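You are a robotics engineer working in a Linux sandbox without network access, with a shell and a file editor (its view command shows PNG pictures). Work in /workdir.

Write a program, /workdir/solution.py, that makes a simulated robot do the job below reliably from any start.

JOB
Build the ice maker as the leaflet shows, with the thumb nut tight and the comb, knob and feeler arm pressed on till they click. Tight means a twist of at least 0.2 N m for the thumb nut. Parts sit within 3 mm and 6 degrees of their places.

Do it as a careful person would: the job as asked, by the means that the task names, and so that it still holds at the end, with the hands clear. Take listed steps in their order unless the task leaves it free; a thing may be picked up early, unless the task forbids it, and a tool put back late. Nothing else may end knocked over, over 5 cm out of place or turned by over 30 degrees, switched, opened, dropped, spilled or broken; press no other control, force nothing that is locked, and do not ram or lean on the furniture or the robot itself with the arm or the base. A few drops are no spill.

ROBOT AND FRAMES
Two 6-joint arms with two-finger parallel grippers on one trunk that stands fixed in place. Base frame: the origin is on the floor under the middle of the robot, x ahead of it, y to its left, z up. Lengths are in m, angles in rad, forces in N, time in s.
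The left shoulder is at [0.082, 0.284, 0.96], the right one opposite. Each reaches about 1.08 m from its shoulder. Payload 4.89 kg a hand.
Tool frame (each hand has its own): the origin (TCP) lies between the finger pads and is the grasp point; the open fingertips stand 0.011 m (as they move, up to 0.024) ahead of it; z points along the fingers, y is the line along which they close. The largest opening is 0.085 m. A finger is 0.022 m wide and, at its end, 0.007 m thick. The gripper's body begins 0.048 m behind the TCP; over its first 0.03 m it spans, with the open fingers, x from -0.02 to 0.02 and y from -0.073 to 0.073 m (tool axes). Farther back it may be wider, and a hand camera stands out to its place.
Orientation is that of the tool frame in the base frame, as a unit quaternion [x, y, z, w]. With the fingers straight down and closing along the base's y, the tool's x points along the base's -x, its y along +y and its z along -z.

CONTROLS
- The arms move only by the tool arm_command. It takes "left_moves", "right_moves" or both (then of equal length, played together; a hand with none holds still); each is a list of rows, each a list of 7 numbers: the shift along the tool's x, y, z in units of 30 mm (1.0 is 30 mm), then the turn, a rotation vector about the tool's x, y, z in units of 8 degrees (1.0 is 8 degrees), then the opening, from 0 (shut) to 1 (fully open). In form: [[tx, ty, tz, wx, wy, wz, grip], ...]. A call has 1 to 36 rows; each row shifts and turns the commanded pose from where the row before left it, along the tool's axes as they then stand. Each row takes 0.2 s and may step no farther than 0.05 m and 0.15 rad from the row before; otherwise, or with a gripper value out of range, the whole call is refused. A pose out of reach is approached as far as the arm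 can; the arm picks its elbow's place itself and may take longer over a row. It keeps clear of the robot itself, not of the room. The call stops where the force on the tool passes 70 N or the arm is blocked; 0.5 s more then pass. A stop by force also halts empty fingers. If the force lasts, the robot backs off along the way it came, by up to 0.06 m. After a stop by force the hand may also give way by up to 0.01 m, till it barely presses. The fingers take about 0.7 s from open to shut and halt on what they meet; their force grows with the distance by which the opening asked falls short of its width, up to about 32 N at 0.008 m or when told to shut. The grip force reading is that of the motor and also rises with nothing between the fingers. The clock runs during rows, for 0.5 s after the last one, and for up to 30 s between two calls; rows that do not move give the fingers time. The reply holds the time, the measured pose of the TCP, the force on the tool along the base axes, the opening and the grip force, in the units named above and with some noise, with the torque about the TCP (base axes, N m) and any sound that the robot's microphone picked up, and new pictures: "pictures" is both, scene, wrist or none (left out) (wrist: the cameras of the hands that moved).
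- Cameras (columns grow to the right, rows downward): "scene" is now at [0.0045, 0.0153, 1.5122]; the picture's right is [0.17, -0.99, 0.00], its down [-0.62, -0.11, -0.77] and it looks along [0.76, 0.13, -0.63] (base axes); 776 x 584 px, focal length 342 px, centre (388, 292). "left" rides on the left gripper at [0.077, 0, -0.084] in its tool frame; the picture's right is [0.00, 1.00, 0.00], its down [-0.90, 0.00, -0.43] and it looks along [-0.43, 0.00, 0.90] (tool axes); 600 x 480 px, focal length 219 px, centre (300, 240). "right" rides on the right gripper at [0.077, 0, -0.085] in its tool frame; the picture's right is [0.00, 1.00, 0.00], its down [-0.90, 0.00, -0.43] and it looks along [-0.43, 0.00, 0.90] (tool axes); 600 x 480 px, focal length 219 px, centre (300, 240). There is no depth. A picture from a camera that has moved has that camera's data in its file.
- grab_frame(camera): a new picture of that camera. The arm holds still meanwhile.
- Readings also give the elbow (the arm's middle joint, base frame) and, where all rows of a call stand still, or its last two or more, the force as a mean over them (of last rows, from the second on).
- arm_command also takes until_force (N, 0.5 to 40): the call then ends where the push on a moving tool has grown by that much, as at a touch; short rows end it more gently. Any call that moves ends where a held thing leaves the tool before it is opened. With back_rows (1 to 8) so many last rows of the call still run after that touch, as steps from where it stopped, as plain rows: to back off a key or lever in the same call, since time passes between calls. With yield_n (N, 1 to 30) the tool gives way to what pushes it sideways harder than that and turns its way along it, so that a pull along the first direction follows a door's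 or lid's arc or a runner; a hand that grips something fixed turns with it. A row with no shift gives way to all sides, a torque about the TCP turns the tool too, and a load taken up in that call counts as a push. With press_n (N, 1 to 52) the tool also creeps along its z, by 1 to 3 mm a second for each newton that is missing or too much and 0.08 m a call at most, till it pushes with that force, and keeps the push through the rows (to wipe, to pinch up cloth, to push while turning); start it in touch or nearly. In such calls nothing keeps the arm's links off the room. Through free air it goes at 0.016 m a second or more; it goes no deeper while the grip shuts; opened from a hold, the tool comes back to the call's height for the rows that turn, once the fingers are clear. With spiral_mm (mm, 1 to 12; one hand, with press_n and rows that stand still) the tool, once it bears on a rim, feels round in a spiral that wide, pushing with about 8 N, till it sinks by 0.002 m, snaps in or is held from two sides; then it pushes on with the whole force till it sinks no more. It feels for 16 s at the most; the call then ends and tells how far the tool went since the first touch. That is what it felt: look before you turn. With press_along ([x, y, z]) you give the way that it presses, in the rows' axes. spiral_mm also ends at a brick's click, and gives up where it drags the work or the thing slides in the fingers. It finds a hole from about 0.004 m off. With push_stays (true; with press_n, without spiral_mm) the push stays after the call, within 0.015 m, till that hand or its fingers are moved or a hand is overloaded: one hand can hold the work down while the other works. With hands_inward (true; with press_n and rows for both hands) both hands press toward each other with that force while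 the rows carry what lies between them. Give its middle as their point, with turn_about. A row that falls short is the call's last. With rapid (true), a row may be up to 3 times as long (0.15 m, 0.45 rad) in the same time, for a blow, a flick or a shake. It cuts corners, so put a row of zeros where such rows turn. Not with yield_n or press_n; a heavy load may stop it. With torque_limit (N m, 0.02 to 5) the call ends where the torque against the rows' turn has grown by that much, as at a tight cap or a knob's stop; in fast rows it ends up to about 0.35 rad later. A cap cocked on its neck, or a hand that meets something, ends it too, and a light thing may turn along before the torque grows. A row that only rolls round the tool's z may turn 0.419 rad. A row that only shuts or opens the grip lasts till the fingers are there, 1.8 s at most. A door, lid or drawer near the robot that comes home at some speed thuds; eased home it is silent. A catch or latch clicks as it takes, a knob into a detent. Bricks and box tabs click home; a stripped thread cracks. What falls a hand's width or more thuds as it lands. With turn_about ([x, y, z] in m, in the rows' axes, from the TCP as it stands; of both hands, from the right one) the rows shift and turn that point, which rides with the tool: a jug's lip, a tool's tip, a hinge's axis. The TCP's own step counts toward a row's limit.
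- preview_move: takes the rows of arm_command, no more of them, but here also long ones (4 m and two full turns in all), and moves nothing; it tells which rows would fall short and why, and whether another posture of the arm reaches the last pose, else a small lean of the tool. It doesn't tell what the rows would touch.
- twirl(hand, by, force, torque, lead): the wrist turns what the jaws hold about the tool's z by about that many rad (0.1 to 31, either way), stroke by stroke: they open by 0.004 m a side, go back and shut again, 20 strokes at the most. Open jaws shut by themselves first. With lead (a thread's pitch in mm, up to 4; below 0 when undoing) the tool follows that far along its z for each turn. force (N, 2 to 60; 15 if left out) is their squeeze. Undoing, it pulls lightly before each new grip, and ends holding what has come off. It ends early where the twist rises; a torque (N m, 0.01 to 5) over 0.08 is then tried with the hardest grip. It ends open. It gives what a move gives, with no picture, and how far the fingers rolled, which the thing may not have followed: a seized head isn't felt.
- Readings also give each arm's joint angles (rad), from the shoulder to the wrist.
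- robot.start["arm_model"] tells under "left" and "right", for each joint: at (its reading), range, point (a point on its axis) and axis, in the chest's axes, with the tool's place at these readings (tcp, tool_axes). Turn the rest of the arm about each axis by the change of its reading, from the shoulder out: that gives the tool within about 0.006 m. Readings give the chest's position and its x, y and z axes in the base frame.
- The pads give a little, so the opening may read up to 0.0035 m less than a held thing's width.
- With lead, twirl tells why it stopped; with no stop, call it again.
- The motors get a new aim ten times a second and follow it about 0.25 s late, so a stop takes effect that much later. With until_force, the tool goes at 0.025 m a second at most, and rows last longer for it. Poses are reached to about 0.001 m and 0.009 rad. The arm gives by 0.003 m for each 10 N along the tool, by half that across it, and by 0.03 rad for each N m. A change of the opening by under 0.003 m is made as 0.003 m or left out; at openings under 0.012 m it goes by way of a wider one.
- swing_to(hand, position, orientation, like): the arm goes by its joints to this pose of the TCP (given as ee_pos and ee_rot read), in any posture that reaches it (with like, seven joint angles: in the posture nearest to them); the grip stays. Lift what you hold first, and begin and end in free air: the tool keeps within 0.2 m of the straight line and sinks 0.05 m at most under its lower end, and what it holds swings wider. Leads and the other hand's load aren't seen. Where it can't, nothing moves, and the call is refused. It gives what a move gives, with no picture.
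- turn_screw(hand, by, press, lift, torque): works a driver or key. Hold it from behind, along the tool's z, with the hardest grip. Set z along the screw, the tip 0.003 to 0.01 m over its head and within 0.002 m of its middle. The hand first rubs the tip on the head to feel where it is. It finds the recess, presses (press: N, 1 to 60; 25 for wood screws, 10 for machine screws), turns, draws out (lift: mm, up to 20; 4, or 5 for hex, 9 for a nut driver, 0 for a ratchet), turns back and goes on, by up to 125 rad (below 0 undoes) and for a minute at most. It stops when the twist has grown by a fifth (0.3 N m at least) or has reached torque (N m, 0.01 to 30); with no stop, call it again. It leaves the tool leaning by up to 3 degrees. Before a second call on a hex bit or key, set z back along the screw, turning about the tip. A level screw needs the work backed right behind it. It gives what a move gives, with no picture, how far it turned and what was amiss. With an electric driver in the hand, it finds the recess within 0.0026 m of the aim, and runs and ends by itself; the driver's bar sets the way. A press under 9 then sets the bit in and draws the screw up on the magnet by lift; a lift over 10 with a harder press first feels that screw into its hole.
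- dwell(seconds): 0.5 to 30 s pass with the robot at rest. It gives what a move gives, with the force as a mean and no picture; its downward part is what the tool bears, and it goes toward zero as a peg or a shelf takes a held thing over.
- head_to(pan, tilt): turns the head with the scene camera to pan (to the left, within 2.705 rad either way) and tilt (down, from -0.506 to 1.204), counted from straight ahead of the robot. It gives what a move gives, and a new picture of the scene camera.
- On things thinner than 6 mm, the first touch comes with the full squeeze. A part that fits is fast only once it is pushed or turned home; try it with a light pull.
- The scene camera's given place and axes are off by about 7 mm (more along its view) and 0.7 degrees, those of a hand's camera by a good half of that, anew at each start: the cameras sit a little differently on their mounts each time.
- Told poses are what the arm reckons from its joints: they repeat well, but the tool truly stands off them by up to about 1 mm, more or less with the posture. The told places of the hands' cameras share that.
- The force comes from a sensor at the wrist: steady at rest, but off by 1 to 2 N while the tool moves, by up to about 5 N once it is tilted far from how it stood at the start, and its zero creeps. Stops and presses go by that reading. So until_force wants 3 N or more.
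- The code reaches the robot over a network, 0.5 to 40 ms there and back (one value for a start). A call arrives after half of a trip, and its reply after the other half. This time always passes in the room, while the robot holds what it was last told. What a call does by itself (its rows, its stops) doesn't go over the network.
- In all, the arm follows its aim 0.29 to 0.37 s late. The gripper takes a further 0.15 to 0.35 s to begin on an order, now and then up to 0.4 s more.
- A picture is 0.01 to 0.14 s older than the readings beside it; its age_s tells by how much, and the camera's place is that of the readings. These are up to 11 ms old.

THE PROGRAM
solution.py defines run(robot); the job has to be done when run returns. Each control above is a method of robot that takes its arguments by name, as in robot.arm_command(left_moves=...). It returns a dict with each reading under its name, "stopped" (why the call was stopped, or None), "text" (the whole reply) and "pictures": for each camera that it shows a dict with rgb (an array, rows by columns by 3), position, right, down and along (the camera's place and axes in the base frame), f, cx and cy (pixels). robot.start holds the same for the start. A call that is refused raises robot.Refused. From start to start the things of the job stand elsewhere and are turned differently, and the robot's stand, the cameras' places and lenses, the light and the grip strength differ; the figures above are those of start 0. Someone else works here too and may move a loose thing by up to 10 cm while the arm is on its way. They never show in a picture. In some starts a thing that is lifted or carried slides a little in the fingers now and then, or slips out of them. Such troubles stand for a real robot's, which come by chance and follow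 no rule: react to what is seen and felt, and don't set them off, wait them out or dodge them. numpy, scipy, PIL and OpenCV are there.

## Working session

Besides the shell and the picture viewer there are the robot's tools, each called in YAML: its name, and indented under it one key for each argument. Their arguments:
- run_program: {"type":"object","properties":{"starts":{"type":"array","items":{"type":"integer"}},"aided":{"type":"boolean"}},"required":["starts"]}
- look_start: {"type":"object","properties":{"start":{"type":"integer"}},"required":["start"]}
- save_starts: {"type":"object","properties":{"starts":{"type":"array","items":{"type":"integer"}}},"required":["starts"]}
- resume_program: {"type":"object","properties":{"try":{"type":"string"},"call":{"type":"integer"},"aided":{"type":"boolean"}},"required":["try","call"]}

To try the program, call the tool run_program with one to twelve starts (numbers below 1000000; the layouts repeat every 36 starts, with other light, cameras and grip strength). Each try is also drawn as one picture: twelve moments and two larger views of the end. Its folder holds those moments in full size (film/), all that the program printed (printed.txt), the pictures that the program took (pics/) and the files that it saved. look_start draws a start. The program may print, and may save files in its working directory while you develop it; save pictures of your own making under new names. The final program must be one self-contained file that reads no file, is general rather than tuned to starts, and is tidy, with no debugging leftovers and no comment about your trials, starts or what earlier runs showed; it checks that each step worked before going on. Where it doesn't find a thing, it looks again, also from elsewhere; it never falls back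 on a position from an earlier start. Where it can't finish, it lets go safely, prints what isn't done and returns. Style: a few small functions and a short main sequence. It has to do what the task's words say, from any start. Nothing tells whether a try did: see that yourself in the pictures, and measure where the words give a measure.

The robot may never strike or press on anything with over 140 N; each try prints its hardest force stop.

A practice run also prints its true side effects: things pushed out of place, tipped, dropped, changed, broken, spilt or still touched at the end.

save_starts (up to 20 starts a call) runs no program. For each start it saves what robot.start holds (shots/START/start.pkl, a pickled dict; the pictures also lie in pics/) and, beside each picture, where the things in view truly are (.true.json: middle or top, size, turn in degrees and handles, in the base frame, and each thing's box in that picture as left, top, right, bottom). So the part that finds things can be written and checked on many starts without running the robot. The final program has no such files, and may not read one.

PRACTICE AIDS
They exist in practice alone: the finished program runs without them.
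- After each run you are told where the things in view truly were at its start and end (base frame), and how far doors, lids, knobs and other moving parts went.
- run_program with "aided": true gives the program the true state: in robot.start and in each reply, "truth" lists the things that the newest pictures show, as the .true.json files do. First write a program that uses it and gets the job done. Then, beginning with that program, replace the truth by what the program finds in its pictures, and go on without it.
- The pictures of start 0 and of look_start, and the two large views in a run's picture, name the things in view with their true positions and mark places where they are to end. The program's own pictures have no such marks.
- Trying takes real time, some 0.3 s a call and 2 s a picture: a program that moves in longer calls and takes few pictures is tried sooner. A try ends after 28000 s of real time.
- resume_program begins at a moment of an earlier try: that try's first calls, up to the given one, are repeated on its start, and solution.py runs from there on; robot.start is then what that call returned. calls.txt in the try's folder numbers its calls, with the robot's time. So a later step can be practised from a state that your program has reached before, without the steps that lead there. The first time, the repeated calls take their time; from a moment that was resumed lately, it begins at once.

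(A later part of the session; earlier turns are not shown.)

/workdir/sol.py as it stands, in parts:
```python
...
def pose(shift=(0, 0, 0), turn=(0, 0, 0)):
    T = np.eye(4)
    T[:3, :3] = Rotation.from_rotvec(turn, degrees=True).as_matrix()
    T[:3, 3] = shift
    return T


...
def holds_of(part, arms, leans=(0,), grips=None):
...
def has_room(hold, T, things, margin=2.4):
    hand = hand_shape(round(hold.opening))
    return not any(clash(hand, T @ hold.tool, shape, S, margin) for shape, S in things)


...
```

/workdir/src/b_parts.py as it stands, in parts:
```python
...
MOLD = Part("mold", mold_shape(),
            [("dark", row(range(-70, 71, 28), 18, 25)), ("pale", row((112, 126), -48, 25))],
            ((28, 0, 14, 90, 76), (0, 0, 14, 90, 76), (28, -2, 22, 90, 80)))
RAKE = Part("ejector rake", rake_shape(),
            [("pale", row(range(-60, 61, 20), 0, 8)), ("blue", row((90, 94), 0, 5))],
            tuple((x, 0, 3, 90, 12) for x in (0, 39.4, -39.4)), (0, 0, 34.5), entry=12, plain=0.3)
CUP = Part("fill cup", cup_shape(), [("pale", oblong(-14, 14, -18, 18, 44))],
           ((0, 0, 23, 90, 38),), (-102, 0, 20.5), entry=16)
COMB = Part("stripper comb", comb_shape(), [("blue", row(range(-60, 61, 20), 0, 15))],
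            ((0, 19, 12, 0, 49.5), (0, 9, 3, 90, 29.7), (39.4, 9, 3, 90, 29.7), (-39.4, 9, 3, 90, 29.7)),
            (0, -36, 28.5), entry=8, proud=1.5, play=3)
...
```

```bash
cd /workdir; cat src/c_vision.py src/d_search.py
```

```text
# ---------------------------------------------------------------- seeing

MOUNT = pose((76.85, -0.14, -84.6), (0, -25.5, 0)) @ flat(yaw=90)
HAND_OUTLINE = np.array([       # stretches of the open hand's outline, in the tool frame
    (-10.97, 42.74, -24.19, -10.98, 42.77, 5.0), (-5.0, 42.71, 11.16, 6.0, 42.59, 10.91),
    (10.95, 43.18, 7.66, 10.96, 47.61, 7.84), (11.04, 49.05, 5.99, 11.03, 49.09, 0.02),
    (8.17, 58.11, -30.84, 7.42, 63.29, -32.25), (12.1, 73.6, -42.62, 12.39, 71.57, -56.28),
    (-11.93, 60.46, -53.34, -11.98, 61.91, -42.4), (17.7, 39.07, -55.8, 17.63, 32.29, -63.76),
    (10.43, 6.5, -48.55, 10.63, 12.0, -48.5)]).reshape(-1, 2, 3)
LYING = (30, 30, 0.2, 0.1, 0.1, 30)     # how far a thing on the counter may be off a guess
CELL = 2.0


def sample(image, uv):
    uv = uv.astype(np.float32)
    return cv2.remap(image, uv[..., 0], uv[..., 1], cv2.INTER_CUBIC, borderMode=cv2.BORDER_REPLICATE)


def grain(rgb):
    """Edge direction at each pixel as cosine and sine of its double; near 0 where no edge is."""
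    log = cv2.GaussianBlur(np.log(np.maximum(rgb, 0) + 25), (0, 0), 0.7)
    gx, gy = cv2.Sobel(log, -1, 1, 0, scale=1 / 8), cv2.Sobel(log, -1, 0, 1, scale=1 / 8)
    xx, yy, xy = ((a * b).mean(2) for a, b in ((gx, gx), (gy, gy), (gx, gy)))
    return np.dstack([xx - yy, 2 * xy]) / (xx + yy + 0.02 ** 2)[..., None]


def doubled(n):
    return np.stack([n[..., 0] ** 2 - n[..., 1] ** 2, 2 * n[..., 0] * n[..., 1]], -1)


class View:
    """One picture of a hand camera, with the pose that the hand had."""

    def __init__(self, picture, tcp, mount, width):
        self.rgb = picture["rgb"].astype(np.float32)
        self.f, self.centre = picture["f"], np.array([picture["cx"], picture["cy"]]) - 0.5
        told = np.stack([picture["right"], picture["down"], picture["along"]], 1)
        self.tool = pose(tcp, turn_of(told @ MOUNT[:3, :3].T))
        self.camera = self.tool @ mount
        self.hand = hand_shape(round(width)), self.tool

    def pixel(self, points):
        local = carry(inv(self.camera), points)
        return self.centre + self.f * local[..., :2] / np.maximum(local[..., 2:], 10)

    def shows(self, points, others):
        """Which of these points are in the picture and hidden by none of the other things."""
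        seen = (abs(self.pixel(points) - self.centre) < self.centre - 3).all(1)
        for shape, T in others:
            seen &= ~shape.hides(carry(inv(T), points), (inv(T) @ self.camera)[:3, 3])
        return seen

    def across(self, points, along):
        """Pixels of these edge points and the edges' normals there."""
        uv = self.pixel(points)
        return uv, unit(self.pixel(points + 0.1 * along) - uv) @ [[0, -1], [1, 0]]

    def edges_of(self, shape, T, others):
        k = shape.seen_from((inv(T) @ self.camera)[:3, 3])
        points, along = carry(T, shape.points[k]), shape.along[k] @ T[:3, :3].T
        end_on = abs((unit(points - self.camera[:3, 3]) * along).sum(1)) > 0.96
        keep = self.shows(points, [self.hand, *others]) & ~end_on
        return points[keep], along[keep]

    def nearest_edge(self, uv, n, reach):
        """Distance along n to the likeliest edge within reach (pixels), and its contrast."""
        s = np.arange(-2 * reach - 2, 2 * reach + 2.5) / 2
        line, side = uv[:, None] + s[:, None] * n[:, None], n[:, None] @ [[0, 1], [-1, 0]]
        profile = sum(sample(self.rgb, line + d * side) for d in (-1, 0, 1)) / 3
        slope = norm(profile[:, 2:] - profile[:, :-2], axis=2) / np.sqrt(3)
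        a, b, c, s = slope[:, :-2], slope[:, 1:-1], slope[:, 2:], s[2:-2]
        merit = np.where((b > a) & (b >= c), np.sqrt(b) * np.exp(-(s / reach) ** 2), 0)
        best = np.arange(len(uv)), merit.argmax(1)
        a, b, c = a[best], b[best], c[best]
        return s[best[1]] + np.clip((a - c) / (a - 2 * b + c - 1e-6), -1, 1) / 4, b * (merit[best] > 0)

    def pull(self, points, along, about, reach):
        """Normal equations for the shift and turn that bring edge points onto the picture's edges."""
        uv, n = self.across(points, along)
        off, contrast = self.nearest_edge(uv, n, reach)
        weight = contrast ** 2 / (contrast ** 2 + 64) / (1 + (4 * off / reach) ** 2)
        depth = carry(inv(self.camera), points)[:, 2:]
        push = np.c_[self.f * n, -(n * (uv - self.centre)).sum(1)] / depth @ self.camera[:3, :3].T
        axes = about[:3, :3]
        J = np.c_[push @ axes, np.radians(np.cross(points - about[:3, 3], push)) @ axes]
        return J.T * weight @ J, J.T @ (weight * off)

    @cached_property
    def grain(self):
        return grain(self.rgb)

    @cached_property
    def clear(self):
        """1 at the pixels that the hand does not cover."""
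        uv = np.dstack(np.meshgrid(*(np.arange(1.5, n, 4) for n in self.rgb.shape[1::-1])))
        far = carry(self.camera, 300 * np.dstack([(uv - self.centre) / self.f, 1 + 0 * uv[..., 0]]))
        clear = self.shows(far.reshape(-1, 3), [self.hand]).reshape(uv.shape[:2])
        return cv2.resize(cv2.erode(clear.astype(np.float32), None), None, fx=4, fy=4)


def calibrate(picture):
    """The camera's true pose on the hand, from the outline of the open fingers."""
    view = View(picture, (0, 0, 0), MOUNT, 85)
    view.camera = MOUNT
    start, end = HAND_OUTLINE[:, None, 0], HAND_OUTLINE[:, None, 1]
    points = (start + (end - start) * np.linspace(0.04, 0.96, 14)[:, None]).reshape(-1, 3)
    along = np.repeat(unit(end - start)[:, 0], 14, 0)
    points, along = np.vstack([points, points * (1, -1, 1)]), np.vstack([along, along * (-1, 1, -1)])
    log = cv2.GaussianBlur(np.log(view.rgb.mean(2) + 20), (0, 0), 2)
    slope = np.dstack([cv2.Sobel(log, -1, 1, 0), cv2.Sobel(log, -1, 0, 1)])
    slope /= norm(slope, axis=2, keepdims=True) + 0.4
    shifts = np.mgrid[-9:10, -9:10, -20:21:2].reshape(3, -1).T @ MOUNT[:3, :3].T
    merit = (sample(slope, view.pixel(points - shifts[:, None])) * view.across(points, along)[1]).sum((1, 2))
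    about, stiff = pose(MOUNT[:3, 3]), np.diag(1 / np.square((10, 10, 10, 0.6, 0.6, 0.6)))
    move = np.r_[-shifts[merit.argmax()], 0, 0, 0]
    for reach in (5, 4, 3, 3, 2, 2, 1.5, 1.5):
        moved = carry(about @ pose(move[:3], move[3:]) @ inv(about), points)
        uv, n = view.across(moved, along)
        bright, dark = sample(view.rgb, np.stack([uv + reach * n, uv - reach * n])).mean(2)
        keep = (bright > dark + 15) & view.shows(moved, [])
        H, b = view.pull(moved[keep], along[keep], about, reach)
        move += np.linalg.solve(H + stiff, b - stiff @ move)
    return about @ inv(pose(move[:3], move[3:])) @ inv(about) @ MOUNT


def fit(shape, T, views, spread=LYING, others=(), reaches=(3, 2, 2, 1.5, 1.5), about=None):
    """Moves a shape from pose T, as far as spread allows, till its edges lie on the pictures'."""
    about = pose(carry(T, shape.middle)) if about is None else about
    stiff, move, start = np.diag(1 / np.square(spread)), np.zeros(6), inv(about) @ T
    for i, reach in enumerate(reaches):
        if i % 3 == 0:
            edges = [(view, *view.edges_of(shape, T, others)) for view in views]
            edges = [(v, carry(inv(T), p), d @ T[:3, :3]) for v, p, d in edges if len(p)]
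        H, b = stiff, -stiff @ move
        for view, points, along in edges:
            more = view.pull(carry(T, points), along @ T[:3, :3].T, about @ pose(move[:3]), reach)
            H, b = H + more[0], b + more[1]
        move = move + np.linalg.solve(H, b)
        T = about @ pose(move[:3], move[3:]) @ start
    return T


def likeness(shape, T, views, others=(), moves=np.eye(4)[None]):
    """How well the pictures show the shape's edges, from 0 up to 1, after each of these moves."""
    total, count = np.zeros(len(moves)), 5
    for view in views:
        points, along = view.edges_of(shape, T, others)
        if len(points):
            uv, n = view.across(points @ moves[:, :3, :3].transpose(0, 2, 1) + moves[:, None, :3, 3], along)
            total, count = total + (sample(view.grain, uv) * doubled(n)).sum((1, 2)), count + len(points)
    return total.squeeze() / count


def grid_of_moves(x=(0,), y=(0,), z=(0,), tip=(0,)):
    return np.array([pose(shift, (0, turn, 0)) for *shift, turn in product(x, y, z, tip)])


NUDGES = grid_of_moves(x=range(-5, 6), y=range(-5, 6))


def refine(shape, T, views, others=(), moves=NUDGES, spread=LYING, about=None):
    """Tries all these moves, so as not to take one edge for another, and fits the best."""
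    about = pose(carry(T, shape.middle)) if about is None else about
    moves = about @ moves @ inv(about)
    move = moves[likeness(shape, T, views, others, moves).argmax()]
    return fit(shape, move @ T, views, spread, others, about=about)


def coloured(rgb, colour):
    r, g, b = np.moveaxis(np.log(np.maximum(rgb, 0) + 10), -1, 0)
    light = rgb.max(-1)
    return {"blue": b - r > 0.33, "red": r - g > 0.42, "gold": (g - b > 0.42) & (r - g < 0.42),
            "dark": light < 115,
            "pale": (light > 90) & (abs(r - g) < 0.2) & (abs(g - b) < 0.27)}[colour]


def tint_match(part, T, views, others=()):
    """The share of the part's points that show their colour, for the colour that fits worst."""
    shares = []
    for colour, points in part.tints:
        points, hits = carry(T, points), []
        for view in views:
            rgb = sample(view.rgb, view.pixel(points)[None])[0]
            outside = points + 8 * unit(view.camera[:3, 3] - points)
            hits += list(coloured(rgb, colour)[view.shows(outside, [view.hand, (part.shape, T), *others])])
        shares.append(np.mean(hits) if hits else 0.8)
    return min(shares)


class Chart:
    """The pictures laid onto level planes over a patch of the counter, as seen from above."""

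    def __init__(self, views, low, high):
        self.views, self.low, self.layers = views, np.array(low, float), {}
        self.grid = np.dstack(np.meshgrid(*(np.arange(a, b, CELL / 2) for a, b in zip(low, high))))

    def layer(self, z):
        """Edge directions and colours at this height, each as a mean over the views."""
        if z not in self.layers:
            points = np.dstack([self.grid, np.full(self.grid.shape[:2], COUNTER + z)])
            total = weights = 0
            for view in self.views:
                uv = view.pixel(points).astype(np.float32)
                rgb = sample(view.rgb, uv)
                steep = (unit(view.camera[:3, 3] - points[::2, ::2])[..., 2:] ** 4).astype(np.float32)
                weight = cv2.remap(view.clear, uv[::2, ::2], None, cv2.INTER_LINEAR)[..., None] * steep
                edges = cv2.GaussianBlur(grain(rgb), (0, 0), 1.2)
                total, weights = total + weight * np.dstack([edges, rgb])[::2, ::2], weights + weight
            self.layers[z] = total / (weights + 0.01)
        return self.layers[z]

    def guesses(self, part, rest, count=6):
        """The likeliest poses of a part that lies on the counter the way up that rest has."""
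        shape, pad = part.shape, 90
        centred = pose(-carry(rest, shape.middle) * (1, 1, 0)) @ rest
        k = shape.seen_from(carry(inv(centred), (0, 0, 5000)))
        points, along = carry(centred, shape.points[k]), shape.along[k] @ centred[:3, :3].T
        k = np.flatnonzero((abs(along[:, 2]) < 0.5) & (points[:, 2] > 3))
        k = np.random.default_rng(0).permutation(k)[:70]
        points, along = points[k], along[k]
        step = min(15, 190 / norm(points[:, :2], axis=1).max())
        period = part.period if tilt_of(rest) < 1 else 360

        @cache
        def votes(z, what):
            layer = self.layer(z)
            if isinstance(what, str):
                return np.pad(coloured(layer[..., 2:], what).astype(np.float32), pad)
            return np.pad(layer[..., :2] @ -np.float32([np.cos(what), np.sin(what)]), pad)

        found = []
        for yaw in np.arange(0, period + 0.1, step):
            S = flat(yaw=yaw)
            angles = np.round(np.arctan2(*doubled(carry(S, along)).T[::-1]) * 2) / 2
            terms = [(p, a, 1 / len(points)) for p, a in zip(carry(S, points), angles)]
            terms += [(p, colour, 0.3 / len(spots) / len(part.tints))
                      for colour, spots in part.tints for p in carry(S @ centred, spots)]
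            score = np.zeros(self.grid[::2, ::2].shape[:2], np.float32)
            for (x, y, z), what, weight in terms:
                i, j = pad + round(y / CELL), pad + round(x / CELL)
                part_votes = votes(4 * round(z / 4), what)[i:i + score.shape[0], j:j + score.shape[1]]
                cv2.scaleAdd(part_votes, weight, score, score)
            for _ in range(3):
                i, j = np.unravel_index(score.argmax(), score.shape)
                found.append((score[i, j], flat(*self.low + CELL * np.array((j, i)), COUNTER, yaw) @ centred))
                score[max(0, i - 6):i + 7, max(0, j - 6):j + 7] = -1
        poses = []
        for _, T in sorted(found, key=lambda f: -f[0]):
            if all(gap_between(part, T, other) > 14 for other in poses):
                poses.append(T)
            if len(poses) == count:
                break
        return poses


def gap_between(part, T1, T2):
    """How far the part's corners move, at most, from one pose to the other."""
    corners = part.shape.corners if part.period == 360 else row((0,), 0, 0) + [(0, 0, 0), (0, 0, 15)]
    return norm(carry(T1, corners) - carry(T2, corners), axis=1).max()


def nearest_views(views, T, count=3):
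    good = [v for v in views if v.shows(T[None, :3, 3], [v.hand])[0]]
    return sorted(good, key=lambda v: norm(v.camera[:3, 3] - T[:3, 3]))[:count]


def merit_of(part, T, views, others=()):
    return likeness(part.shape, T, views, others) * (0.2 + 0.8 * tint_match(part, T, views, others))


def detect(part, chart, around, rests=(np.eye(4),)):
    """The part's likeliest pose, with its merit; around(part, T) gives the other things."""
    found = [(0, None)]
    for rest in rests:
        for T in chart.guesses(part, rest):
            views, others = nearest_views(chart.views, T @ pose(part.shape.middle)), around(part, T)
            if views and (part is MOLD or not any(clash(part.shape, T, *other, -3) for other in others)):
                T = refine(part.shape, fit(part.shape, T, views, others=others), views, others)
                found.append((merit_of(part, T, views, others), T))
    return max(found, key=lambda finding: finding[0])
```

```bash
cd /workdir; cat src/e_arm.py src/f_plan.py
```

```text
# ---------------------------------------------------------------- the arms

DOWN = pose(turn=(0, 180, 0))
HIGH = COUNTER + 100        # whatever travels passes above this


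def leaned(T, lean):
    """The pose turned about its own origin by a rotation vector in the base's axes."""
    return pose(T[:3, 3], lean) @ pose(turn=turn_of(T))


def raised(T, by):
    return pose((0, 0, by)) @ T


def backed(T, by):
    return T @ pose((0, 0, -by))


class Arm:
    def __init__(self, robot, side):
        self.robot, self.side = robot, side
        self.sign = 1 if side == "left" else -1
        self.shoulder = np.array([60, 420 * self.sign, 960])
        self.mount = calibrate(robot.start["pictures"][side])
        self.opening, self.clicked = 85.0, False
        self.load, self.held = None, np.eye(4)      # the part in the fingers and its pose in them
        self.note(robot.start)

    def note(self, reply):
        turn = Rotation.from_quat(reply[self.side + "_ee_rot"]).as_rotvec(degrees=True)
        self.tool = pose(1000 * np.array(reply[self.side + "_ee_pos"]), turn)
        self.width = 1000 * reply[self.side + "_width"]
        self.force = np.array(reply[self.side + "_ft_force"])
        self.clicked |= any(sound in str(reply.get("heard")) for sound in ("snap", "click"))
        return reply

    def posture(self, T):
        """Spare reach at this tool pose, and the heading of the plane in which the arm bends."""
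        wrist = T[:3, 3] - 242 * T[:3, 2] - self.shoulder
        heading = np.arctan2(wrist[1], wrist[0]) + self.sign * np.arcsin(134 / norm(wrist[:2]))
        ahead = np.array([np.cos(heading), np.sin(heading), 0])
        end = wrist - 100 * unit(np.cross(T[:3, 2], np.cross((0, 0, 1), ahead)))
        return 817 - np.hypot(end @ ahead, end[2]), np.degrees(heading)

    def angles(self, T):
        """The tool's lean about the base's x and y, and its yaw as the wrist has to wind it."""
        lean = unit(np.cross((0, 0, -1), T[:3, 2])) * tilt_of(T @ DOWN)
        heading = self.posture(T)[1]
        yaw = yaw_of(leaned(T, -lean) @ DOWN)
        return np.r_[lean[:2], heading + (yaw - heading + 180) % 360 - 180]

    def reaches(self, T, spare=6):
        left, heading = self.posture(T)
        return left > spare and abs(self.angles(T)[2] - heading) < 160

    def stretched(self, T):
        """The pose, leaned outward as far as is needed to reach it."""
        outward = unit(np.cross(T[:3, 3] - self.shoulder, (0, 0, 1)))
        for _ in range(20):
            if self.posture(T)[0] > 8:
                break
            T = leaned(T, 2 * outward)
        return T

    def lifted(self, T):
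        """The pose drawn back till the hand and its load pass over all that is on the counter."""
        ends = np.vstack([(0, 0, 24), *(carry(self.held, self.load.shape.corners) if self.load else ())])
        for _ in range(2):
            T = self.stretched(backed(T, max(0, HIGH - carry(T, ends)[:, 2].min())))
        return T

    def way_up(self):
        top = self.lifted(self.tool)
        return backed(self.tool, min(25, top[2, 3] - self.tool[2, 3])), top

    def command(self, rows, **options):
        rows = [[*map(float, r), self.opening / 85] for r in rows]
        for i in range(0, len(rows), 36):
            reply = self.note(self.robot.arm_command(**{self.side + "_moves": rows[i:i + 36]}, **options))
            if reply["stopped"]:
                break
        return reply

    def move(self, *way, step=40.0, **options):
        """Goes in straight lines through these poses; tells whether it was stopped."""
        rows, T = [], self.tool
        for goal in way:
            ends = [np.r_[P[:3, 3], self.angles(P)] for P in (T, goal)]
            change = ends[1] - ends[0]
            count = int(max(norm(change[:3]) / step, norm(change[3:]) / 7)) + 1
            for x in np.linspace(*ends, count + 1)[1:]:
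                after = pose(x[:3], (*x[3:5], 0)) @ flat(yaw=x[5]) @ DOWN
                rows.append(np.r_[(inv(T) @ after)[:3, 3] / 30, turn_of(inv(T) @ after) / 8])
                T = after
        return self.command(rows, **options)["stopped"]

    def go(self, *way, **options):
        """Moves through what should be free air."""
        stopped = self.move(*way, **options)
        if stopped or norm(self.tool[:3, 3] - way[-1][:3, 3]) > 20:
            raise Mishap(f"the {self.side} arm did not get through ({stopped})")

    def settle(self, goal):
        """Corrects till the joints, which stick a little, have the tool or its load at the goal."""
        held = self.held
        self.go(goal @ inv(held), step=15)
        for _ in range(6):
            miss = inv(goal) @ self.tool @ held
            if norm(miss[:2, 3]) < 0.45 and abs(miss[2, 3]) < 1.2 and abs(turn_of(miss)).max() < 0.45:
                break
            self.go(self.tool @ held @ pose(-0.7 * miss[:3, 3], -0.7 * turn_of(miss)) @ inv(held))

    def lower(self, goal, clear):
        """Lets the tool or its load down till it bears."""
        self.settle(raised(goal, clear))
        self.move(raised(goal, -3) @ inv(self.held), step=1.5, until_force=6)

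    def height_over(self, goal):
        return (self.tool @ self.held - goal)[2, 3]

    def let_go(self, play):
        self.load, self.held = None, np.eye(4)
        self.set_opening(self.width + play)
        self.go(*self.way_up(), step=15)

    def set_opening(self, width):
        self.opening = min(85.0, width)
        self.command(np.zeros((1, 6)))

    def look(self):
        picture = self.command(np.zeros((1, 6)), pictures="wrist")["pictures"][self.side]
        return View(picture, self.tool[:3, 3], self.mount, self.width)


# ---------------------------------------------------------------- choosing grips and places

LEANS = (0, 10, -10, 20, -20, 30, -30)


@dataclass
class Hold:
    """One way for one arm to hold a part."""
    arm: Arm
    tool: np.ndarray    # in the part's frame
    width: float
    opening: float
    cost: float


def twins(part, T):
    """The poses in which the part looks the same as at T."""
    return [T @ flat(yaw=yaw) for yaw in range(0, 360, part.period or 30)]


def nearest_twin(part, T, like):
    yaw = yaw_of(inv(T) @ like)
    return T @ flat(yaw=part.period * round(yaw / part.period) if part.period else yaw)


def holds_of(part, arms, leans=(0,), grips=None):
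    for arm, (rank, (x, y, z, yaw, width)), flip, lean in product(
            arms, enumerate(grips or part.grips), (0, 180), leans):
        tips = flat(x, y, z + 9 * abs(np.sin(np.radians(lean))), yaw + flip + 90)
        tool = backed(tips @ DOWN @ pose(turn=(0, lean, 0)), tip_length(width))
        cost = 8 * abs(lean) + 150 * (part.period == 360 and rank > 0)
        yield Hold(arm, tool, width, min(85, width + part.play), cost)


def hold_in(arm):
    return Hold(arm, inv(arm.held), arm.width, min(85, arm.width + arm.load.play), 0)


def in_reach(hold, T, rise=25):
    return all(hold.arm.reaches(backed(T @ hold.tool, by)) for by in (0, rise))


def strain(hold, T):
    """Grows as the hand turns its camera away from the robot and as the arm reaches out."""
    tool = T @ hold.tool
    return abs(hold.arm.angles(tool)[2]) + max(0, 60 - hold.arm.posture(tool)[0])


def has_room(hold, T, things, margin=2.4):
    hand = hand_shape(round(hold.opening))
    return not any(clash(hand, T @ hold.tool, shape, S, margin) for shape, S in things)


def between(T1, T2, count=5):
    move = inv(T1) @ T2
    return [T1 @ pose(s * move[:3, 3], s * turn_of(move)) for s in np.linspace(0, 1, count)]


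class Layout:
    """Where the things are, and what follows from that for the arms."""

    def __init__(self, arms):
        self.arms = arms
        self.where = {}     # poses of the mold and of the loose parts
        self.built = {}     # poses of the parts that are in, in the mold's frame
        self.area = None    # outline of the patch of counter on which the kit was laid out
        self.back = np.inf  # the x beyond which tall things may stand

    def around(self, part=None, T=None):
        """The other things, given this pose of one of them; what is built goes with the mold."""
        poses = self.where | ({} if T is None else {part: T})
        poses |= {other: poses[MOLD] @ seat for other, seat in self.built.items()}
        poses |= {arm.load: arm.tool @ arm.held for arm in self.arms if arm.load}
        return [(other.shape, S) for other, S in poses.items() if other is not part]

    def mark_area(self):
        corners = np.vstack([carry(T, shape.corners) for shape, T in self.around()])
        self.area = ConvexHull(corners[:, :2])
        self.back = carry(self.where[MOLD], MOLD.shape.middle)[0] + 110

    def on_area(self, part, T):
        sides = self.area.equations
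        return (carry(T, part.shape.corners)[:, :2] @ sides[:, :2].T + sides[:, 2]).max() < 6

    def can_take(self, hold, part, T):
        """Whether the hand gets there, with its camera clear of what stands behind the kit."""
        return (in_reach(hold, T) and (T @ hold.tool @ MOUNT)[0, 3] < self.back
                and has_room(hold, T, self.around(part)))

    def takes(self, part, leans=(0,)):
        T = self.where[part]
        holds = [hold for hold in holds_of(part, self.arms, leans) if in_reach(hold, T)]
        holds.sort(key=lambda hold: hold.cost + strain(hold, T))
        return [hold for hold in holds if self.can_take(hold, part, T)]

    def puts(self, part, holds, M):
        """The holds with which the part goes into a mold at M, each with the seat that suits it best."""
        maker, found = [(MOLD.shape, np.eye(4)), *((p.shape, T) for p, T in self.built.items())], []
        for hold in holds:
            seats = [seat for seat in twins(part, pose(part.place))
                     if in_reach(hold, M @ seat, part.entry + 6)]
            seat = min(seats, key=lambda seat: strain(hold, M @ seat), default=None)
            if seats and has_room(hold, seat, maker, 0.2):
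                found.append((hold, seat))
        return found

    def direct_way(self, part):
        def cost(way):
            return way[0].cost + strain(way[0], self.where[part]) + strain(way[0], self.where[MOLD] @ way[1])
        return min(self.puts(part, self.takes(part), self.where[MOLD]), key=cost, default=None)

    def hemmed_in(self, part, T, M):
        """Whether the part would be struck as the mold goes to M, or be out of grasp beside it."""
        finished = [(MOLD.shape, M)] + [(other.shape, M @ pose(other.place)) for other in STEPS]
        path = between(self.where[MOLD], M)[1:] if M is not self.where[MOLD] else ()
        return (any(clash(MOLD.shape, P, part.shape, T, 10) for P in path)
                or not any(has_room(hold, T, finished, 5) for hold in holds_of(part, self.arms[:1])))

    def free_spots(self, part, T, M):
        """Upright poses of the part with room all round, the nearest to T first."""
        centred = pose(-part.shape.middle * (1, 1, 0))
        grid = np.mgrid[500:1000:20, -660:660:20].reshape(2, -1).T
        for xy in grid[np.argsort(norm(grid - carry(T, part.shape.middle)[:2], axis=1))]:
            for turn in sorted(range(-180, 180, 30), key=abs):
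                S = flat(*xy, COUNTER, yaw_of(T) + turn) @ centred
                if (self.on_area(part, S) and not any(clash(part.shape, S, *thing, 20) for thing in self.around(part))
                        and not self.hemmed_in(part, S, M)):
                    yield S

    def relay(self, part, M):
        """A hold and a spot to set the part down at, from where it can be put into a mold at M."""
        takes = self.takes(part, LEANS)
        puts = [hold for hold, _ in self.puts(part, holds_of(part, self.arms), M)]
        for S in self.free_spots(part, self.where[part], M) if takes and puts else ():
            if any(in_reach(hold, S, 50) and self.can_take(hold, part, S) for hold in puts):
                for hold in takes:
                    if self.can_take(hold, part, S):
                        return hold, S
        raise Mishap(f"there is no way to bring the {part.name} to hand")

    def arms_for(self, part, M):
        over = M @ flat(*part.place) @ flat(*part.grips[0][:2], part.grips[0][2] + part.entry + 30) @ DOWN
        return [arm for arm in self.arms if arm.posture(over)[0] > 12]

    def in_the_way(self, M):
        return [part for part, T in self.where.items() if part is not MOLD and self.hemmed_in(part, T, M)]

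    def mold_spot(self):
        """The handiest pose of the mold in which an upright hand reaches all its empty places."""
        M, todo = self.where[MOLD], [part for part in STEPS if part not in self.built]
        if all(self.arms_for(part, M) for part in todo):
            return M
        takers = {part: {hold.arm for hold in self.takes(part)} for part in todo if part in self.where}
        spots = []
        for x, y in product(range(-160, 1, 10), range(-100, 101, 10)):
            S = pose((x, y, 0)) @ M
            arms = {part: set(self.arms_for(part, S)) for part in todo}
            if all(arms.values()) and self.on_area(MOLD, pose((20, 0, 0)) @ S):
                spots.append((np.hypot(x, y) + 15 * sum(not arms[p] & takers[p] for p in takers), S))
        if not spots:
            raise Mishap("there is no room to draw the mold nearer")
        spots.sort(key=lambda spot: spot[0])
        return min(spots[:60], key=lambda spot: spot[0] + 25 * len(self.in_the_way(spot[1])))[1]
```

```bash
cd /workdir; cat src/g_bench.py src/h_main.py src/hooks.py; cat dry.py; cat dev.py
```

```text
# ---------------------------------------------------------------- the work

OUTLOOKS = (((820, 400, 0), (760, 270, 0), (830, 130, 0)),      # x, y and yaw of the left hand
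            ((720, 500, 30), (830, 300, -40), (700, 90, 0)))
SNUG = (1, 0.2, 0.6, 0.3, 0.6, 0.3)     # how far a part may be off its grip, in the tool's axes
SLID = (4, 0.2, 4, 0.3, 3, 0.3)
SLIDES = grid_of_moves(x=np.arange(-8, 8.1, 0.8), z=range(-4, 9), tip=range(-16, 17))


class Bench(Layout):
    def travel(self, arm, goal):
        """Brings the hand over the goal; it turns well short of what stands behind the kit."""
        for other in self.arms:
            if other is not arm and other.tool[1, 3] * other.sign < 460:
                other.go(*other.way_up(), flat(520, 480 * other.sign, 1080) @ DOWN)
        way = [*arm.way_up(), arm.lifted(goal)]
        if abs(arm.angles(arm.tool)[2] - arm.angles(goal)[2]) > 20:
            way[2:2] = [pose((min(0, self.back - 110 - T[0, 3]), 0, 0)) @ T for T in way[1:]]
        arm.go(*way)

    def survey(self):
        """Looks over the counter, from further places as long as something is missing."""
        self.where, views = {}, []
        missing = [part for part in (MOLD, *STEPS) if part not in self.built]
        missing.sort(key=lambda part: -len(part.shape.points))
        for outlooks in OUTLOOKS:
            for arm, (x, y, yaw) in product(self.arms, outlooks):
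                self.travel(arm, arm.stretched(flat(x, y * arm.sign, 1075, yaw * arm.sign) @ DOWN))
                views.append(arm.look())
            chart = Chart(views, (520, -660), (1060, 700))
            for part in missing:
                merit, T = detect(part, chart, self.around) if part is MOLD or MOLD in self.where else (0, None)
                if merit > part.plain:
                    self.where[part] = T
            missing = [part for part in missing if part not in self.where]
            if not missing:
                break
        if MOLD in missing:
            raise Mishap("the mold is not to be seen")
        if self.area is None:
            self.mark_area()

    def sight(self, part, view):
        """Brings the pose of a thing on the counter up to date; tells whether it has been moved."""
        def like(T):
            return likeness(part.shape, T, [view], self.around(part, T))

        before = self.where[part]
        T = refine(part.shape, flat(*before[:2, 3], COUNTER, yaw_of(before)), [view], self.around(part))
        if like(T) < part.plain + 0.15:
            middle = carry(before, part.shape.middle)[:2]
            merit, other = detect(part, Chart([view], middle - 210, middle + 210), self.around)
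            if merit > part.plain and like(other) > like(T) + 0.05:
                T = other
        if like(T) < part.plain - 0.05:
            raise Mishap(f"the {part.name} is not where it was")
        self.where[part] = nearest_twin(part, T, before)
        return gap_between(part, before, self.where[part]) > 8

    def expect(self, part, view):
        if self.sight(part, view):
            raise Moved(f"the {part.name} has been moved")

    def pick(self, part, hold):
        arm = hold.arm
        arm.opening = 85
        self.travel(arm, self.where[part] @ hold.tool)
        self.expect(part, arm.look())
        clear = part.shape.corners[:, 2].max() + 6 - carry(hold.tool, (0, 0, tip_length(hold.width)))[2]
        clear = min(clear, 35)
        arm.opening = hold.opening
        arm.go(backed(self.where[part] @ hold.tool, clear))
        self.expect(part, arm.look())
        T = flat(*self.where[part][:3, 3], yaw_of(self.where[part]))
        arm.settle(backed(T @ hold.tool, clear))
        if arm.move(T @ hold.tool, step=3, until_force=5) and norm((T @ hold.tool - arm.tool)[:3, 3]) > 2:
            raise Mishap(f"the fingers met something on their way to the {part.name}")
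        arm.set_opening(0)
        if abs(arm.width - hold.width) > 2:
            raise Mishap(f"the fingers did not close on the {part.name} as they should")
        off = inv(arm.tool) @ T @ hold.tool
        arm.load, arm.held = part, pose(off[:3, 3] * (1, 0, 1), turn_of(off) * (0, 1, 0)) @ inv(hold.tool)
        if part is not MOLD:
            del self.where[part]

    def measure(self, arm):
        """Finds how the load sits in the fingers; returns the picture that it took for that."""
        view, shape, others = arm.look(), arm.load.shape, self.around(arm.load)
        about, T = backed(view.tool, -20), view.tool @ arm.held
        snug = fit(shape, T, [view], SNUG, others, about=about)
        slid = refine(shape, T, [view], others, SLIDES, SLID, about)
        merits = [likeness(shape, S, [view], others) for S in (snug, slid)]
        arm.held = inv(view.tool) @ (slid if merits[1] > merits[0] + 0.08 else snug)
        return view

    def set_down(self, arm, spot):
        part = arm.load
        self.travel(arm, spot @ inv(arm.held))
        self.measure(arm)
        arm.lower(spot, 6)
        self.where[part] = spot
        arm.let_go(part.play)

    def shift(self, part, M):
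        hold, spot = self.relay(part, M)
        self.pick(part, hold)
        self.set_down(hold.arm, spot)

    def make_room(self):
        """Draws the mold into reach, if need be, and clears away what would be in its way."""
        M = self.mold_spot()
        for part in self.in_the_way(M):
            self.shift(part, M)
        if M is not self.where[MOLD]:
            holds = [hold for hold in self.takes(MOLD, LEANS) if self.can_take(hold, MOLD, M)]
            if not holds:
                raise Mishap("the mold is out of reach")
            arm = holds[0].arm
            self.pick(MOLD, holds[0])
            arm.go(raised(M, 0.5) @ inv(arm.held), step=8)
            self.where[MOLD] = arm.tool @ arm.held
            arm.let_go(MOLD.play)
            self.sight(MOLD, arm.look())

    def insert(self, arm):
        """Lowers the load into its place, feeling for it if need be; returns its seat."""
        part = arm.load
        for _ in range(4):
            ways = self.puts(part, [hold_in(arm)], self.where[MOLD])
            if not ways:
                raise Mishap(f"the {part.name} cannot be put in as it is held")
            seat = ways[0][1]
            self.travel(arm, self.where[MOLD] @ seat @ inv(arm.held))
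            if self.sight(MOLD, self.measure(arm)):
                continue
            arm.go(raised(self.where[MOLD] @ seat, part.entry + 5) @ inv(arm.held), step=15)
            if self.sight(MOLD, self.measure(arm)):
                continue
            goal, limit = self.where[MOLD] @ seat, part.proud + max(2.5, (part.entry - part.proud) % 50 / 2 - 1)
            arm.clicked = False
            arm.lower(goal, part.entry + 3)
            if arm.height_over(goal) > limit:
                self.measure(arm)
            if arm.height_over(goal) > limit:
                arm.command(np.zeros((4, 6)), press_n=9, spiral_mm=3)
            if arm.height_over(goal) <= limit:
                return seat
        raise Mishap(f"the {part.name} does not go in")

    def put_in(self, part):
        if part not in self.where:
            raise Mishap(f"the {part.name} is not to be seen")
        self.make_room()
        if not self.direct_way(part):
            self.shift(part, self.where[MOLD])
        way = self.direct_way(part)
        if not way:
            raise Mishap(f"the {part.name} is not to hand")
        hold = way[0]
        self.pick(part, hold)
        self.built[part] = self.insert(hold.arm)
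        hold.arm.let_go(part.play)
        self.inspect(hold.arm, part)

    def inspect(self, arm, part):
        """How far a part is off its place, as a shift and a turn."""
        arm.set_opening(85)
        view = arm.look()
        self.sight(MOLD, view)
        goal = raised(self.where[MOLD] @ self.built[part], part.proud)
        T = fit(part.shape, goal, [view], (1, 1, 0.5, 0.5, 0.5, 2), self.around(part))
        return inv(goal) @ T, likeness(part.shape, T, [view], self.around(part))

    def reach_for(self, part, grips):
        """Brings a hand over a part that is on the mold; returns the arm and the tool's goal."""
        ways = self.puts(part, holds_of(part, self.arms, grips=grips), self.where[MOLD])
        if not ways:
            raise Mishap(f"the {part.name} is out of reach")
        hold, seat = min(ways, key=lambda way: strain(way[0], self.where[MOLD] @ way[1])
                         + norm((self.where[MOLD] @ way[1] - way[0].arm.tool)[:3, 3]))
        self.travel(hold.arm, self.where[MOLD] @ seat @ hold.tool)
        self.expect(MOLD, hold.arm.look())
        return hold.arm, self.where[MOLD] @ seat @ hold.tool

    def press(self, part):
        """Presses a part home with the shut fingertips."""
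        arm, hover = self.reach_for(part, [(0, 0, part.shape.corners[:, 2].max() + 6, 0, 0)])
        arm.set_opening(0)
        arm.lower(raised(hover, -6), 8)
        for force in (15, 25, 35, 50):
            if not arm.clicked:
                arm.command(np.zeros((8, 6)), press_n=force)
        arm.go(*arm.way_up(), step=15)
        if not arm.clicked:
            raise Mishap(f"the {part.name} has not clicked")

    def tighten(self, part):
        """Runs the nut down its stud till the twist tells that it is tight."""
        arm, grip = self.reach_for(part, [(0, 0, 4 + part.proud, 0, 24.7)])
        arm.set_opening(34)
        arm.settle(raised(grip, 15))
        arm.settle(grip)
        for _ in range(5):
            reply = arm.note(arm.robot.twirl(hand=arm.side, by=31, lead=0.8, torque=0.3))
            if reply["stopped"]:
                break
        arm.let_go(4)
        self.sight(MOLD, arm.look())
        if "torque" not in str(reply["stopped"]):
            raise Mishap(f"the {part.name} does not get tight")

    def recover(self, trouble):
        """Sets down what the hands hold, and looks afresh where things are."""
        for arm in self.arms:
            part = arm.load
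            if part not in (None, MOLD) and arm.width > 3:
                T = arm.tool @ arm.held
                spots = (S for S in self.free_spots(part, T, self.where[MOLD])
                         if self.can_take(hold_in(arm), part, S))
                self.set_down(arm, next(spots))
            else:
                arm.let_go(8)
            arm.set_opening(85)
        if not isinstance(trouble, Moved):
            self.survey()

    def persist(self, step, *what, tries=4):
        for left in reversed(range(tries)):
            try:
                return step(*what)
            except Mishap as trouble:
                print(f"Trouble: {trouble}.")
                if not left:
                    raise
                self.recover(trouble)


def run(robot):
    bench = Bench([Arm(robot, side) for side in ("left", "right")])
    todo = list(STEPS)
    try:
        bench.survey()
        for part in STEPS:
            bench.persist(bench.put_in, part)
            if part in CLICKING:
                bench.persist(bench.press, part)
            if part is NUT:
                bench.persist(bench.tighten, part)
            todo.remove(part)
    except (Mishap, robot.Refused) as trouble:
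        print(f"Gave up: {trouble}. Not done: {', '.join(part.name for part in todo)}.")


# ======================================================================= DEV HOOKS
import pickle, time, sys
np.set_printoptions(suppress=True, linewidth=220, precision=2)
LOGF = open('log.txt', 'w'); NV = [0]; NCALL = [-2]; LAST = [None]
def log(*a): print(*a, file=LOGF, flush=True)
def show(T): return None if T is None else np.r_[T[:3, 3], turn_of(T)].round(2)
KNOWN = ('stopped', 'text', 'time', 'pictures', 'truth', 'arm_model')
_note = Arm.note
def note(self, r):
    _note(self, r); NCALL[0] += 1; LAST[0] = r
    extra = {k: v for k, v in r.items() if k not in KNOWN and not k.startswith(('left', 'right', 'chest', 'head', 'stopped'))}
    log('    %d' % NCALL[0], self.side[0], r['time'], self.tool[:3, 3].round(1), self.angles(self.tool).round(1), 'w%.1f/%.0f' % (self.width, r[self.side + '_grasp_force']), 'F', self.force, 'T', r[self.side + '_torque'], (r["stopped"] or "")[:110], extra or "")
    return r
Arm.note = note
_vinit = View.__init__
def vinit(self, picture, tcp, mount, width):
    _vinit(self, picture, tcp, mount, width); self.n = NV[0]; NV[0] += 1
    p = dict(picture); p['rgb'] = cv2.imencode('.png', p['rgb'])[1]; p['truth'] = (LAST[0] or {}).get('truth')
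    with open('views%d.pkl' % (self.n // 60), 'ab') as f: pickle.dump((p, np.array(tcp), mount, width), f)
    log('  view', self.n)
View.__init__ = vinit
def spy(owner, name, before=None, after=None):
    fn = getattr(owner, name) if owner else globals()[name]
    def wrapped(*a, **k):
        if before: before(*a, **k)
        r = fn(*a, **k)
        if after: after(r, *a, **k)
        return r
    setattr(owner, name, wrapped) if owner else globals().__setitem__(name, wrapped)
def nm(a): return [x.name if isinstance(x, Part) else x.side if isinstance(x, Arm) else (x.arm.side, x.cost, show(x.tool)) if isinstance(x, Hold) else show(x) if isinstance(x, np.ndarray) else repr(x) for x in a]
for n_ in ('survey', 'put_in', 'pick', 'set_down', 'insert', 'press', 'tighten', 'recover', 'shift'):
    spy(Bench, n_, lambda self, *a, n_=n_, **k: log('==' + n_, NCALL[0], *nm(a)))
STATE = {}
def snap(self, *a, **k):
    STATE[NCALL[0]] = dict(where={p.name: T for p, T in self.where.items()}, built={p.name: T for p, T in self.built.items()}, area=None if self.area is None else self.area.points, back=self.back,
                           arms=[(a.mount, a.opening, a.load and a.load.name, a.held) for a in self.arms])
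    pickle.dump(STATE, open('state.pkl', 'wb'))
for n_ in ('put_in', 'press', 'tighten', 'recover', 'insert', 'survey'): spy(Bench, n_, snap)
spy(None, 'detect', after=lambda r, part, *a, **k: log(' detect', part.name, round(r[0], 2), show(r[1])))
B4 = [None, None]
def sight_after(r, self, part, view):
    T = self.where[part]; log(' sight', part.name, round(merit_of(part, T, [view], self.around(part)), 2), 'd', show(inv(B4[0]) @ T), show(T))
    with open('sight.pkl', 'ab') as f: pickle.dump((view.n, part.name, B4[0], T, [(NAME[s], S) for s, S in self.around(part)]), f)
NAME = {p.shape: p.name for p in (MOLD, *STEPS)}
spy(Bench, 'sight', lambda self, part, *a: B4.__setitem__(0, self.where[part]), sight_after)
def measure_after(r, self, arm):
    shape, T = arm.load.shape, r.tool @ arm.held; a = pose((0, 0, 20))
    log(' held', arm.load.name, round(likeness(shape, T, [r], self.around(arm.load)), 2), 'd', show(inv(a) @ arm.held @ inv(B4[1]) @ a), show(T))
    with open('held.pkl', 'ab') as f: pickle.dump((r.n, arm.load.name, B4[1], arm.held, [(NAME[s], S) for s, S in self.around(arm.load)]), f)
spy(Bench, 'measure', lambda self, arm: B4.__setitem__(1, arm.held), measure_after)
spy(Arm, 'lower', after=lambda r, self, goal, *a: log(' lowered', self.load and self.load.name, round(self.height_over(goal), 2), show(inv(goal) @ self.tool @ self.held)))
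spy(Bench, 'inspect', after=lambda r, self, arm, part: log(' inspect', part.name, show(r[0]), round(r[1], 2)))
from dev import *
import sys
class R: start=pickle.load(open('shots/0/start.pkl','rb'))
arms=[Arm(R,s) for s in ('left','right')]
for s in map(int,sys.argv[1:]) if sys.argv[1:] else range(36):
    t0=time.time(); L=Layout(arms); L.where=truth(s); out=[]
    miss=[p.name for p in STEPS if p not in L.where]; L.mark_area()
    try:
        M=L.mold_spot()
        for p in L.in_the_way(M):
            h,S_=L.relay(p,M); out.append('clear:%s(%s%d,%d)'%(p.name.split()[-1],h.arm.side[0],h.cost,norm((S_-L.where[p])[:2,3]))); L.where[p]=S_
        if M is not L.where[MOLD]:
            out.append('pull%s'%(M-L.where[MOLD])[:2,3].round())
            h=[h for h in L.takes(MOLD,LEANS) if L.can_take(h,MOLD,M)][0]; out.append('%s%d'%(h.arm.side[0],h.cost)); L.where[MOLD]=M
        for p in STEPS:
            if p not in L.where: continue
            w=L.direct_way(p)
            if not w:
                h,S_=L.relay(p,M); out.append('relay:%s(%s%d,%d)'%(p.name.split()[-1],h.arm.side[0],h.cost,norm((S_-L.where[p])[:2,3]))); L.where[p]=S_; w=L.direct_way(p)
            if w[0].cost: out.append('alt:'+p.name.split()[-1])
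            L.built[p]=w[1]; del L.where[p]
    except (Mishap,IndexError) as e: out.append('FAIL %r'%e)
    print(s,*out,miss or '','%.0fs'%(time.time()-t0),flush=True)
import sol as S, pickle, cv2, numpy as np, glob, time
from sol import *
from sheet import tile,gam
np.set_printoptions(suppress=True,linewidth=200,precision=2)
LAY=pickle.load(open('/workdir/layouts.pkl','rb'))
NAMES={'mold':('ice mold',(-13.3,10.6)),'ejector rake':('ejector rake',(-6.5,0)),'fill cup':('fill cup',(-7,0)),'stripper comb':('stripper comb',(0,-9)),'thermostat':('mold thermostat',(0,0)),'drive module':('drive module',(4.5,0)),'head cover':('head cover',(0,0)),'thumb nut':('thumb nut',(0,0)),'size knob':('size knob',(0,0)),'feeler arm':('feeler arm',(66,0))}
def truth(start):
    L=LAY[start%36]; out={}
    for p in (MOLD,)+STEPS:
        n,o=NAMES[p.name]; t=L['things'].get(n) if p is not MOLD else dict(centre=L['mold'],yaw=-90)
        if t: out[p]=flat(t['centre'][0]*1e3,t['centre'][1]*1e3,885,t['yaw'])@flat(*o)
    return out
def ov(start):
    P=pickle.load(open(f'/workdir/data/ov/{start}.pkl','rb')); V=[]; M={}
    for i,p in enumerate(P):
        p['rgb']=cv2.imdecode(p['rgb'],1)
        if i%5==0: M[p['side']]=calibrate(p)
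        else: V.append(View(p,p['tcp']*1e3,M[p['side']],85))
    return V,M
STARTS=[37, 39, 41, 42, 48, 51, 56, 60, 63, 65, 67, 70]
def overlay(v,items,size=500,half=None,others=(),centre=None):
    E=[v.across(*e) for e in (v.edges_of(s,T,[o for o in list(items)+list(others) if o[0] is not s]) for s,T in items) if len(e[0])]
    if not E: return np.zeros((size,size,3),np.uint8)
    uv=np.vstack([e[0] for e in E]); n=np.vstack([e[1] for e in E]); u0=E[0][0]
    c=(u0.min(0)+u0.max(0))/2 if centre is None else v.pixel(np.array(centre)); h=half or np.ptp(u0,axis=0).max()/2+10; s=size/2/h
    im=gam(cv2.warpAffine(v.rgb.astype(np.uint8)[...,::-1],np.array([[s,0,size/2-s*c[0]],[0,s,size/2-s*c[1]]]),(size,size),flags=cv2.INTER_CUBIC))
    off,g=v.nearest_edge(uv,n,1.5)
    for q,o,gg in zip((uv-c)*s+size/2,off,g): cv2.circle(im,tuple((q*16).round().astype(int).tolist()),14,(0,255,0) if abs(o)<.6 and gg>3 else (0,0,255),-1,cv2.LINE_AA,4)
    return im[::-1,::-1].copy()
def err(A,B):
    D=inv(A)@B; return np.r_[D[:3,3],turn_of(D)]
def views(run):
    V=[]
    for fn in sorted(glob.glob(f'/workdir/runs/{run}/views*.pkl')):
        f=open(fn,'rb')
        while True:
            try: p,tcp,m,w=pickle.load(f)
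            except EOFError: break
            p['rgb']=cv2.imdecode(p['rgb'],1); V.append(View(p,tcp,m,w))
    return V
PN={p.name:p for p in (MOLD,)+STEPS}
def state(run,call):
    S_=pickle.load(open(f'/workdir/runs/{run}/state.pkl','rb')); s=S_[max(k for k in S_ if k<=call)]
    L=Layout([]); L.where={PN[k]:T for k,T in s['where'].items()}; L.built={PN[k]:T for k,T in s['built'].items()}; return L
def helds(run,kind='held'):
    f=open(f'/workdir/runs/{run}/{kind}.pkl','rb'); out=[]
    while True:
        try: n,name,b4,aft,th=pickle.load(f)
        except EOFError: return out
        out.append((n,PN[name],b4,aft,[(PN[k].shape,T) for k,T in th]))
def P6(*v): return pose(v[:3],v[3:])
```

```bash
cd /workdir; cat > t1.py <<'E'
from dev import *
maker=[(MOLD.shape,np.eye(4)),(RAKE.shape,pose(RAKE.place)),(CUP.shape,pose(CUP.place))]
for y in (17.8,18.2,18.5,18.8,19,19.5):
  for z in (12,13):
    h=next(holds_of(COMB,[None],grips=[(0,y,z,0,49.5)]))
    print(y,z,[[has_room(h,pose(COMB.place),[m],mg) for m in maker] for mg in (0.2,0,-0.3)])
for g in COMB.grips:
    h=next(holds_of(COMB,[None],grips=[g])); print(g,[[has_room(h,pose(COMB.place),[m],mg) for m in maker] for mg in (0.2,0,-0.3)])
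E
python t1.py; ls runs | tail -20; cat st.py; cat lg; cat ed.py
```

```text
17.8 12 [[True, True, True], [True, True, True], [True, True, True]]
17.8 13 [[True, True, True], [True, True, True], [True, True, True]]
18.2 12 [[True, True, True], [True, True, True], [True, True, True]]
18.2 13 [[True, True, True], [True, True, True], [True, True, True]]
18.5 12 [[True, True, True], [True, True, True], [True, True, True]]
18.5 13 [[True, True, True], [True, True, True], [True, True, True]]
18.8 12 [[True, False, True], [True, False, True], [True, True, True]]
18.8 13 [[True, False, True], [True, False, True], [True, True, True]]
19 12 [[True, False, True], [True, False, True], [True, True, True]]
19 13 [[True, False, True], [True, False, True], [True, True, True]]
19.5 12 [[True, False, True], [True, False, True], [True, False, True]]
19.5 13 [[True, False, True], [True, False, True], [True, False, True]]
(0, 19, 12, 0, 49.5) [[True, False, True], [True, False, True], [True, True, True]]
(0, 9, 3, 90, 29.7) [[True, False, True], [True, False, True], [True, False, True]]
(39.4, 9, 3, 90, 29.7) [[True, False, True], [True, False, True], [True, False, True]]
(-39.4, 9, 3, 90, 29.7) [[True, False, True], [True, False, True], [True, False, True]]
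009_start63
009_start65
009_start67
009_start70
010_start0
011_start0
012_start0
012_start2
013_start2
013_start3
013_start4
013_start5
014_start1
014_start10
014_start11
014_start3
014_start6
014_start7
014_start8
014_start9
import sys,re,glob,collections
low=collections.defaultdict(list); ins=collections.defaultdict(list)
for d in sorted(sum((glob.glob(f'/workdir/runs/{a}*') for a in sys.argv[1:]),[])):
    mode=''; ev=[]; last=''
    for l in open(d+'/log.txt'):
        if l.startswith('=='): mode=l.split()[0]
        if l.startswith('==put_in'): last=' '.join(l.split()[2:])
        if l.startswith('==recover'): ev.append('%s@%s[%s]'%(l.split("'")[1] if "'" in l else l,l.split()[1],last.split()[-1]))
        m=re.match(r' lowered (.*?) (-?[\d.]+) \[',l)
        if m and mode!='==set_down': low[(m[1] if m[1]!='None' else 'press '+last)].append(round(float(m[2]),1))
        m=re.match(r' inspect (.*?) \[(.*?)\] (-?[\d.]+)',l)
        if m: ins[m[1]].append(round(float(m[2].split()[2]),1))
        m=re.match(r' held (.*?) (-?[\d.]+) d \[(.*?)\]',l)
        if m:
            v=[float(x) for x in m[3].split()]
            if max(map(abs,v[:3]))>1.2 or abs(v[4])>2: ev.append('slid %s %s x%.1f z%.1f r%.1f'%(m[1].split()[-1],m[2],v[0],v[2],v[4]))
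    print(d.split('/')[-1],'; '.join(ev))
for k in low: print(k,low[k],'insp',ins.get(k,''))
#!/bin/bash
grep -v "^    [0-9-]" /workdir/runs/$1/log.txt | grep -v "^  view" | cut -c1-${2:-170}
def sub(fn,a,b):
    fn='/workdir/src/'+fn; s=open(fn).read(); assert s.count(a)==1,(fn,a,s.count(a)); open(fn,'w').write(s.replace(a,b))
def cut(fn,a,b,new):
    fn='/workdir/src/'+fn; s=open(fn).read(); i=s.index(a); j=s.index(b,i) if b else len(s); open(fn,'w').write(s[:i]+new+s[j:])
```

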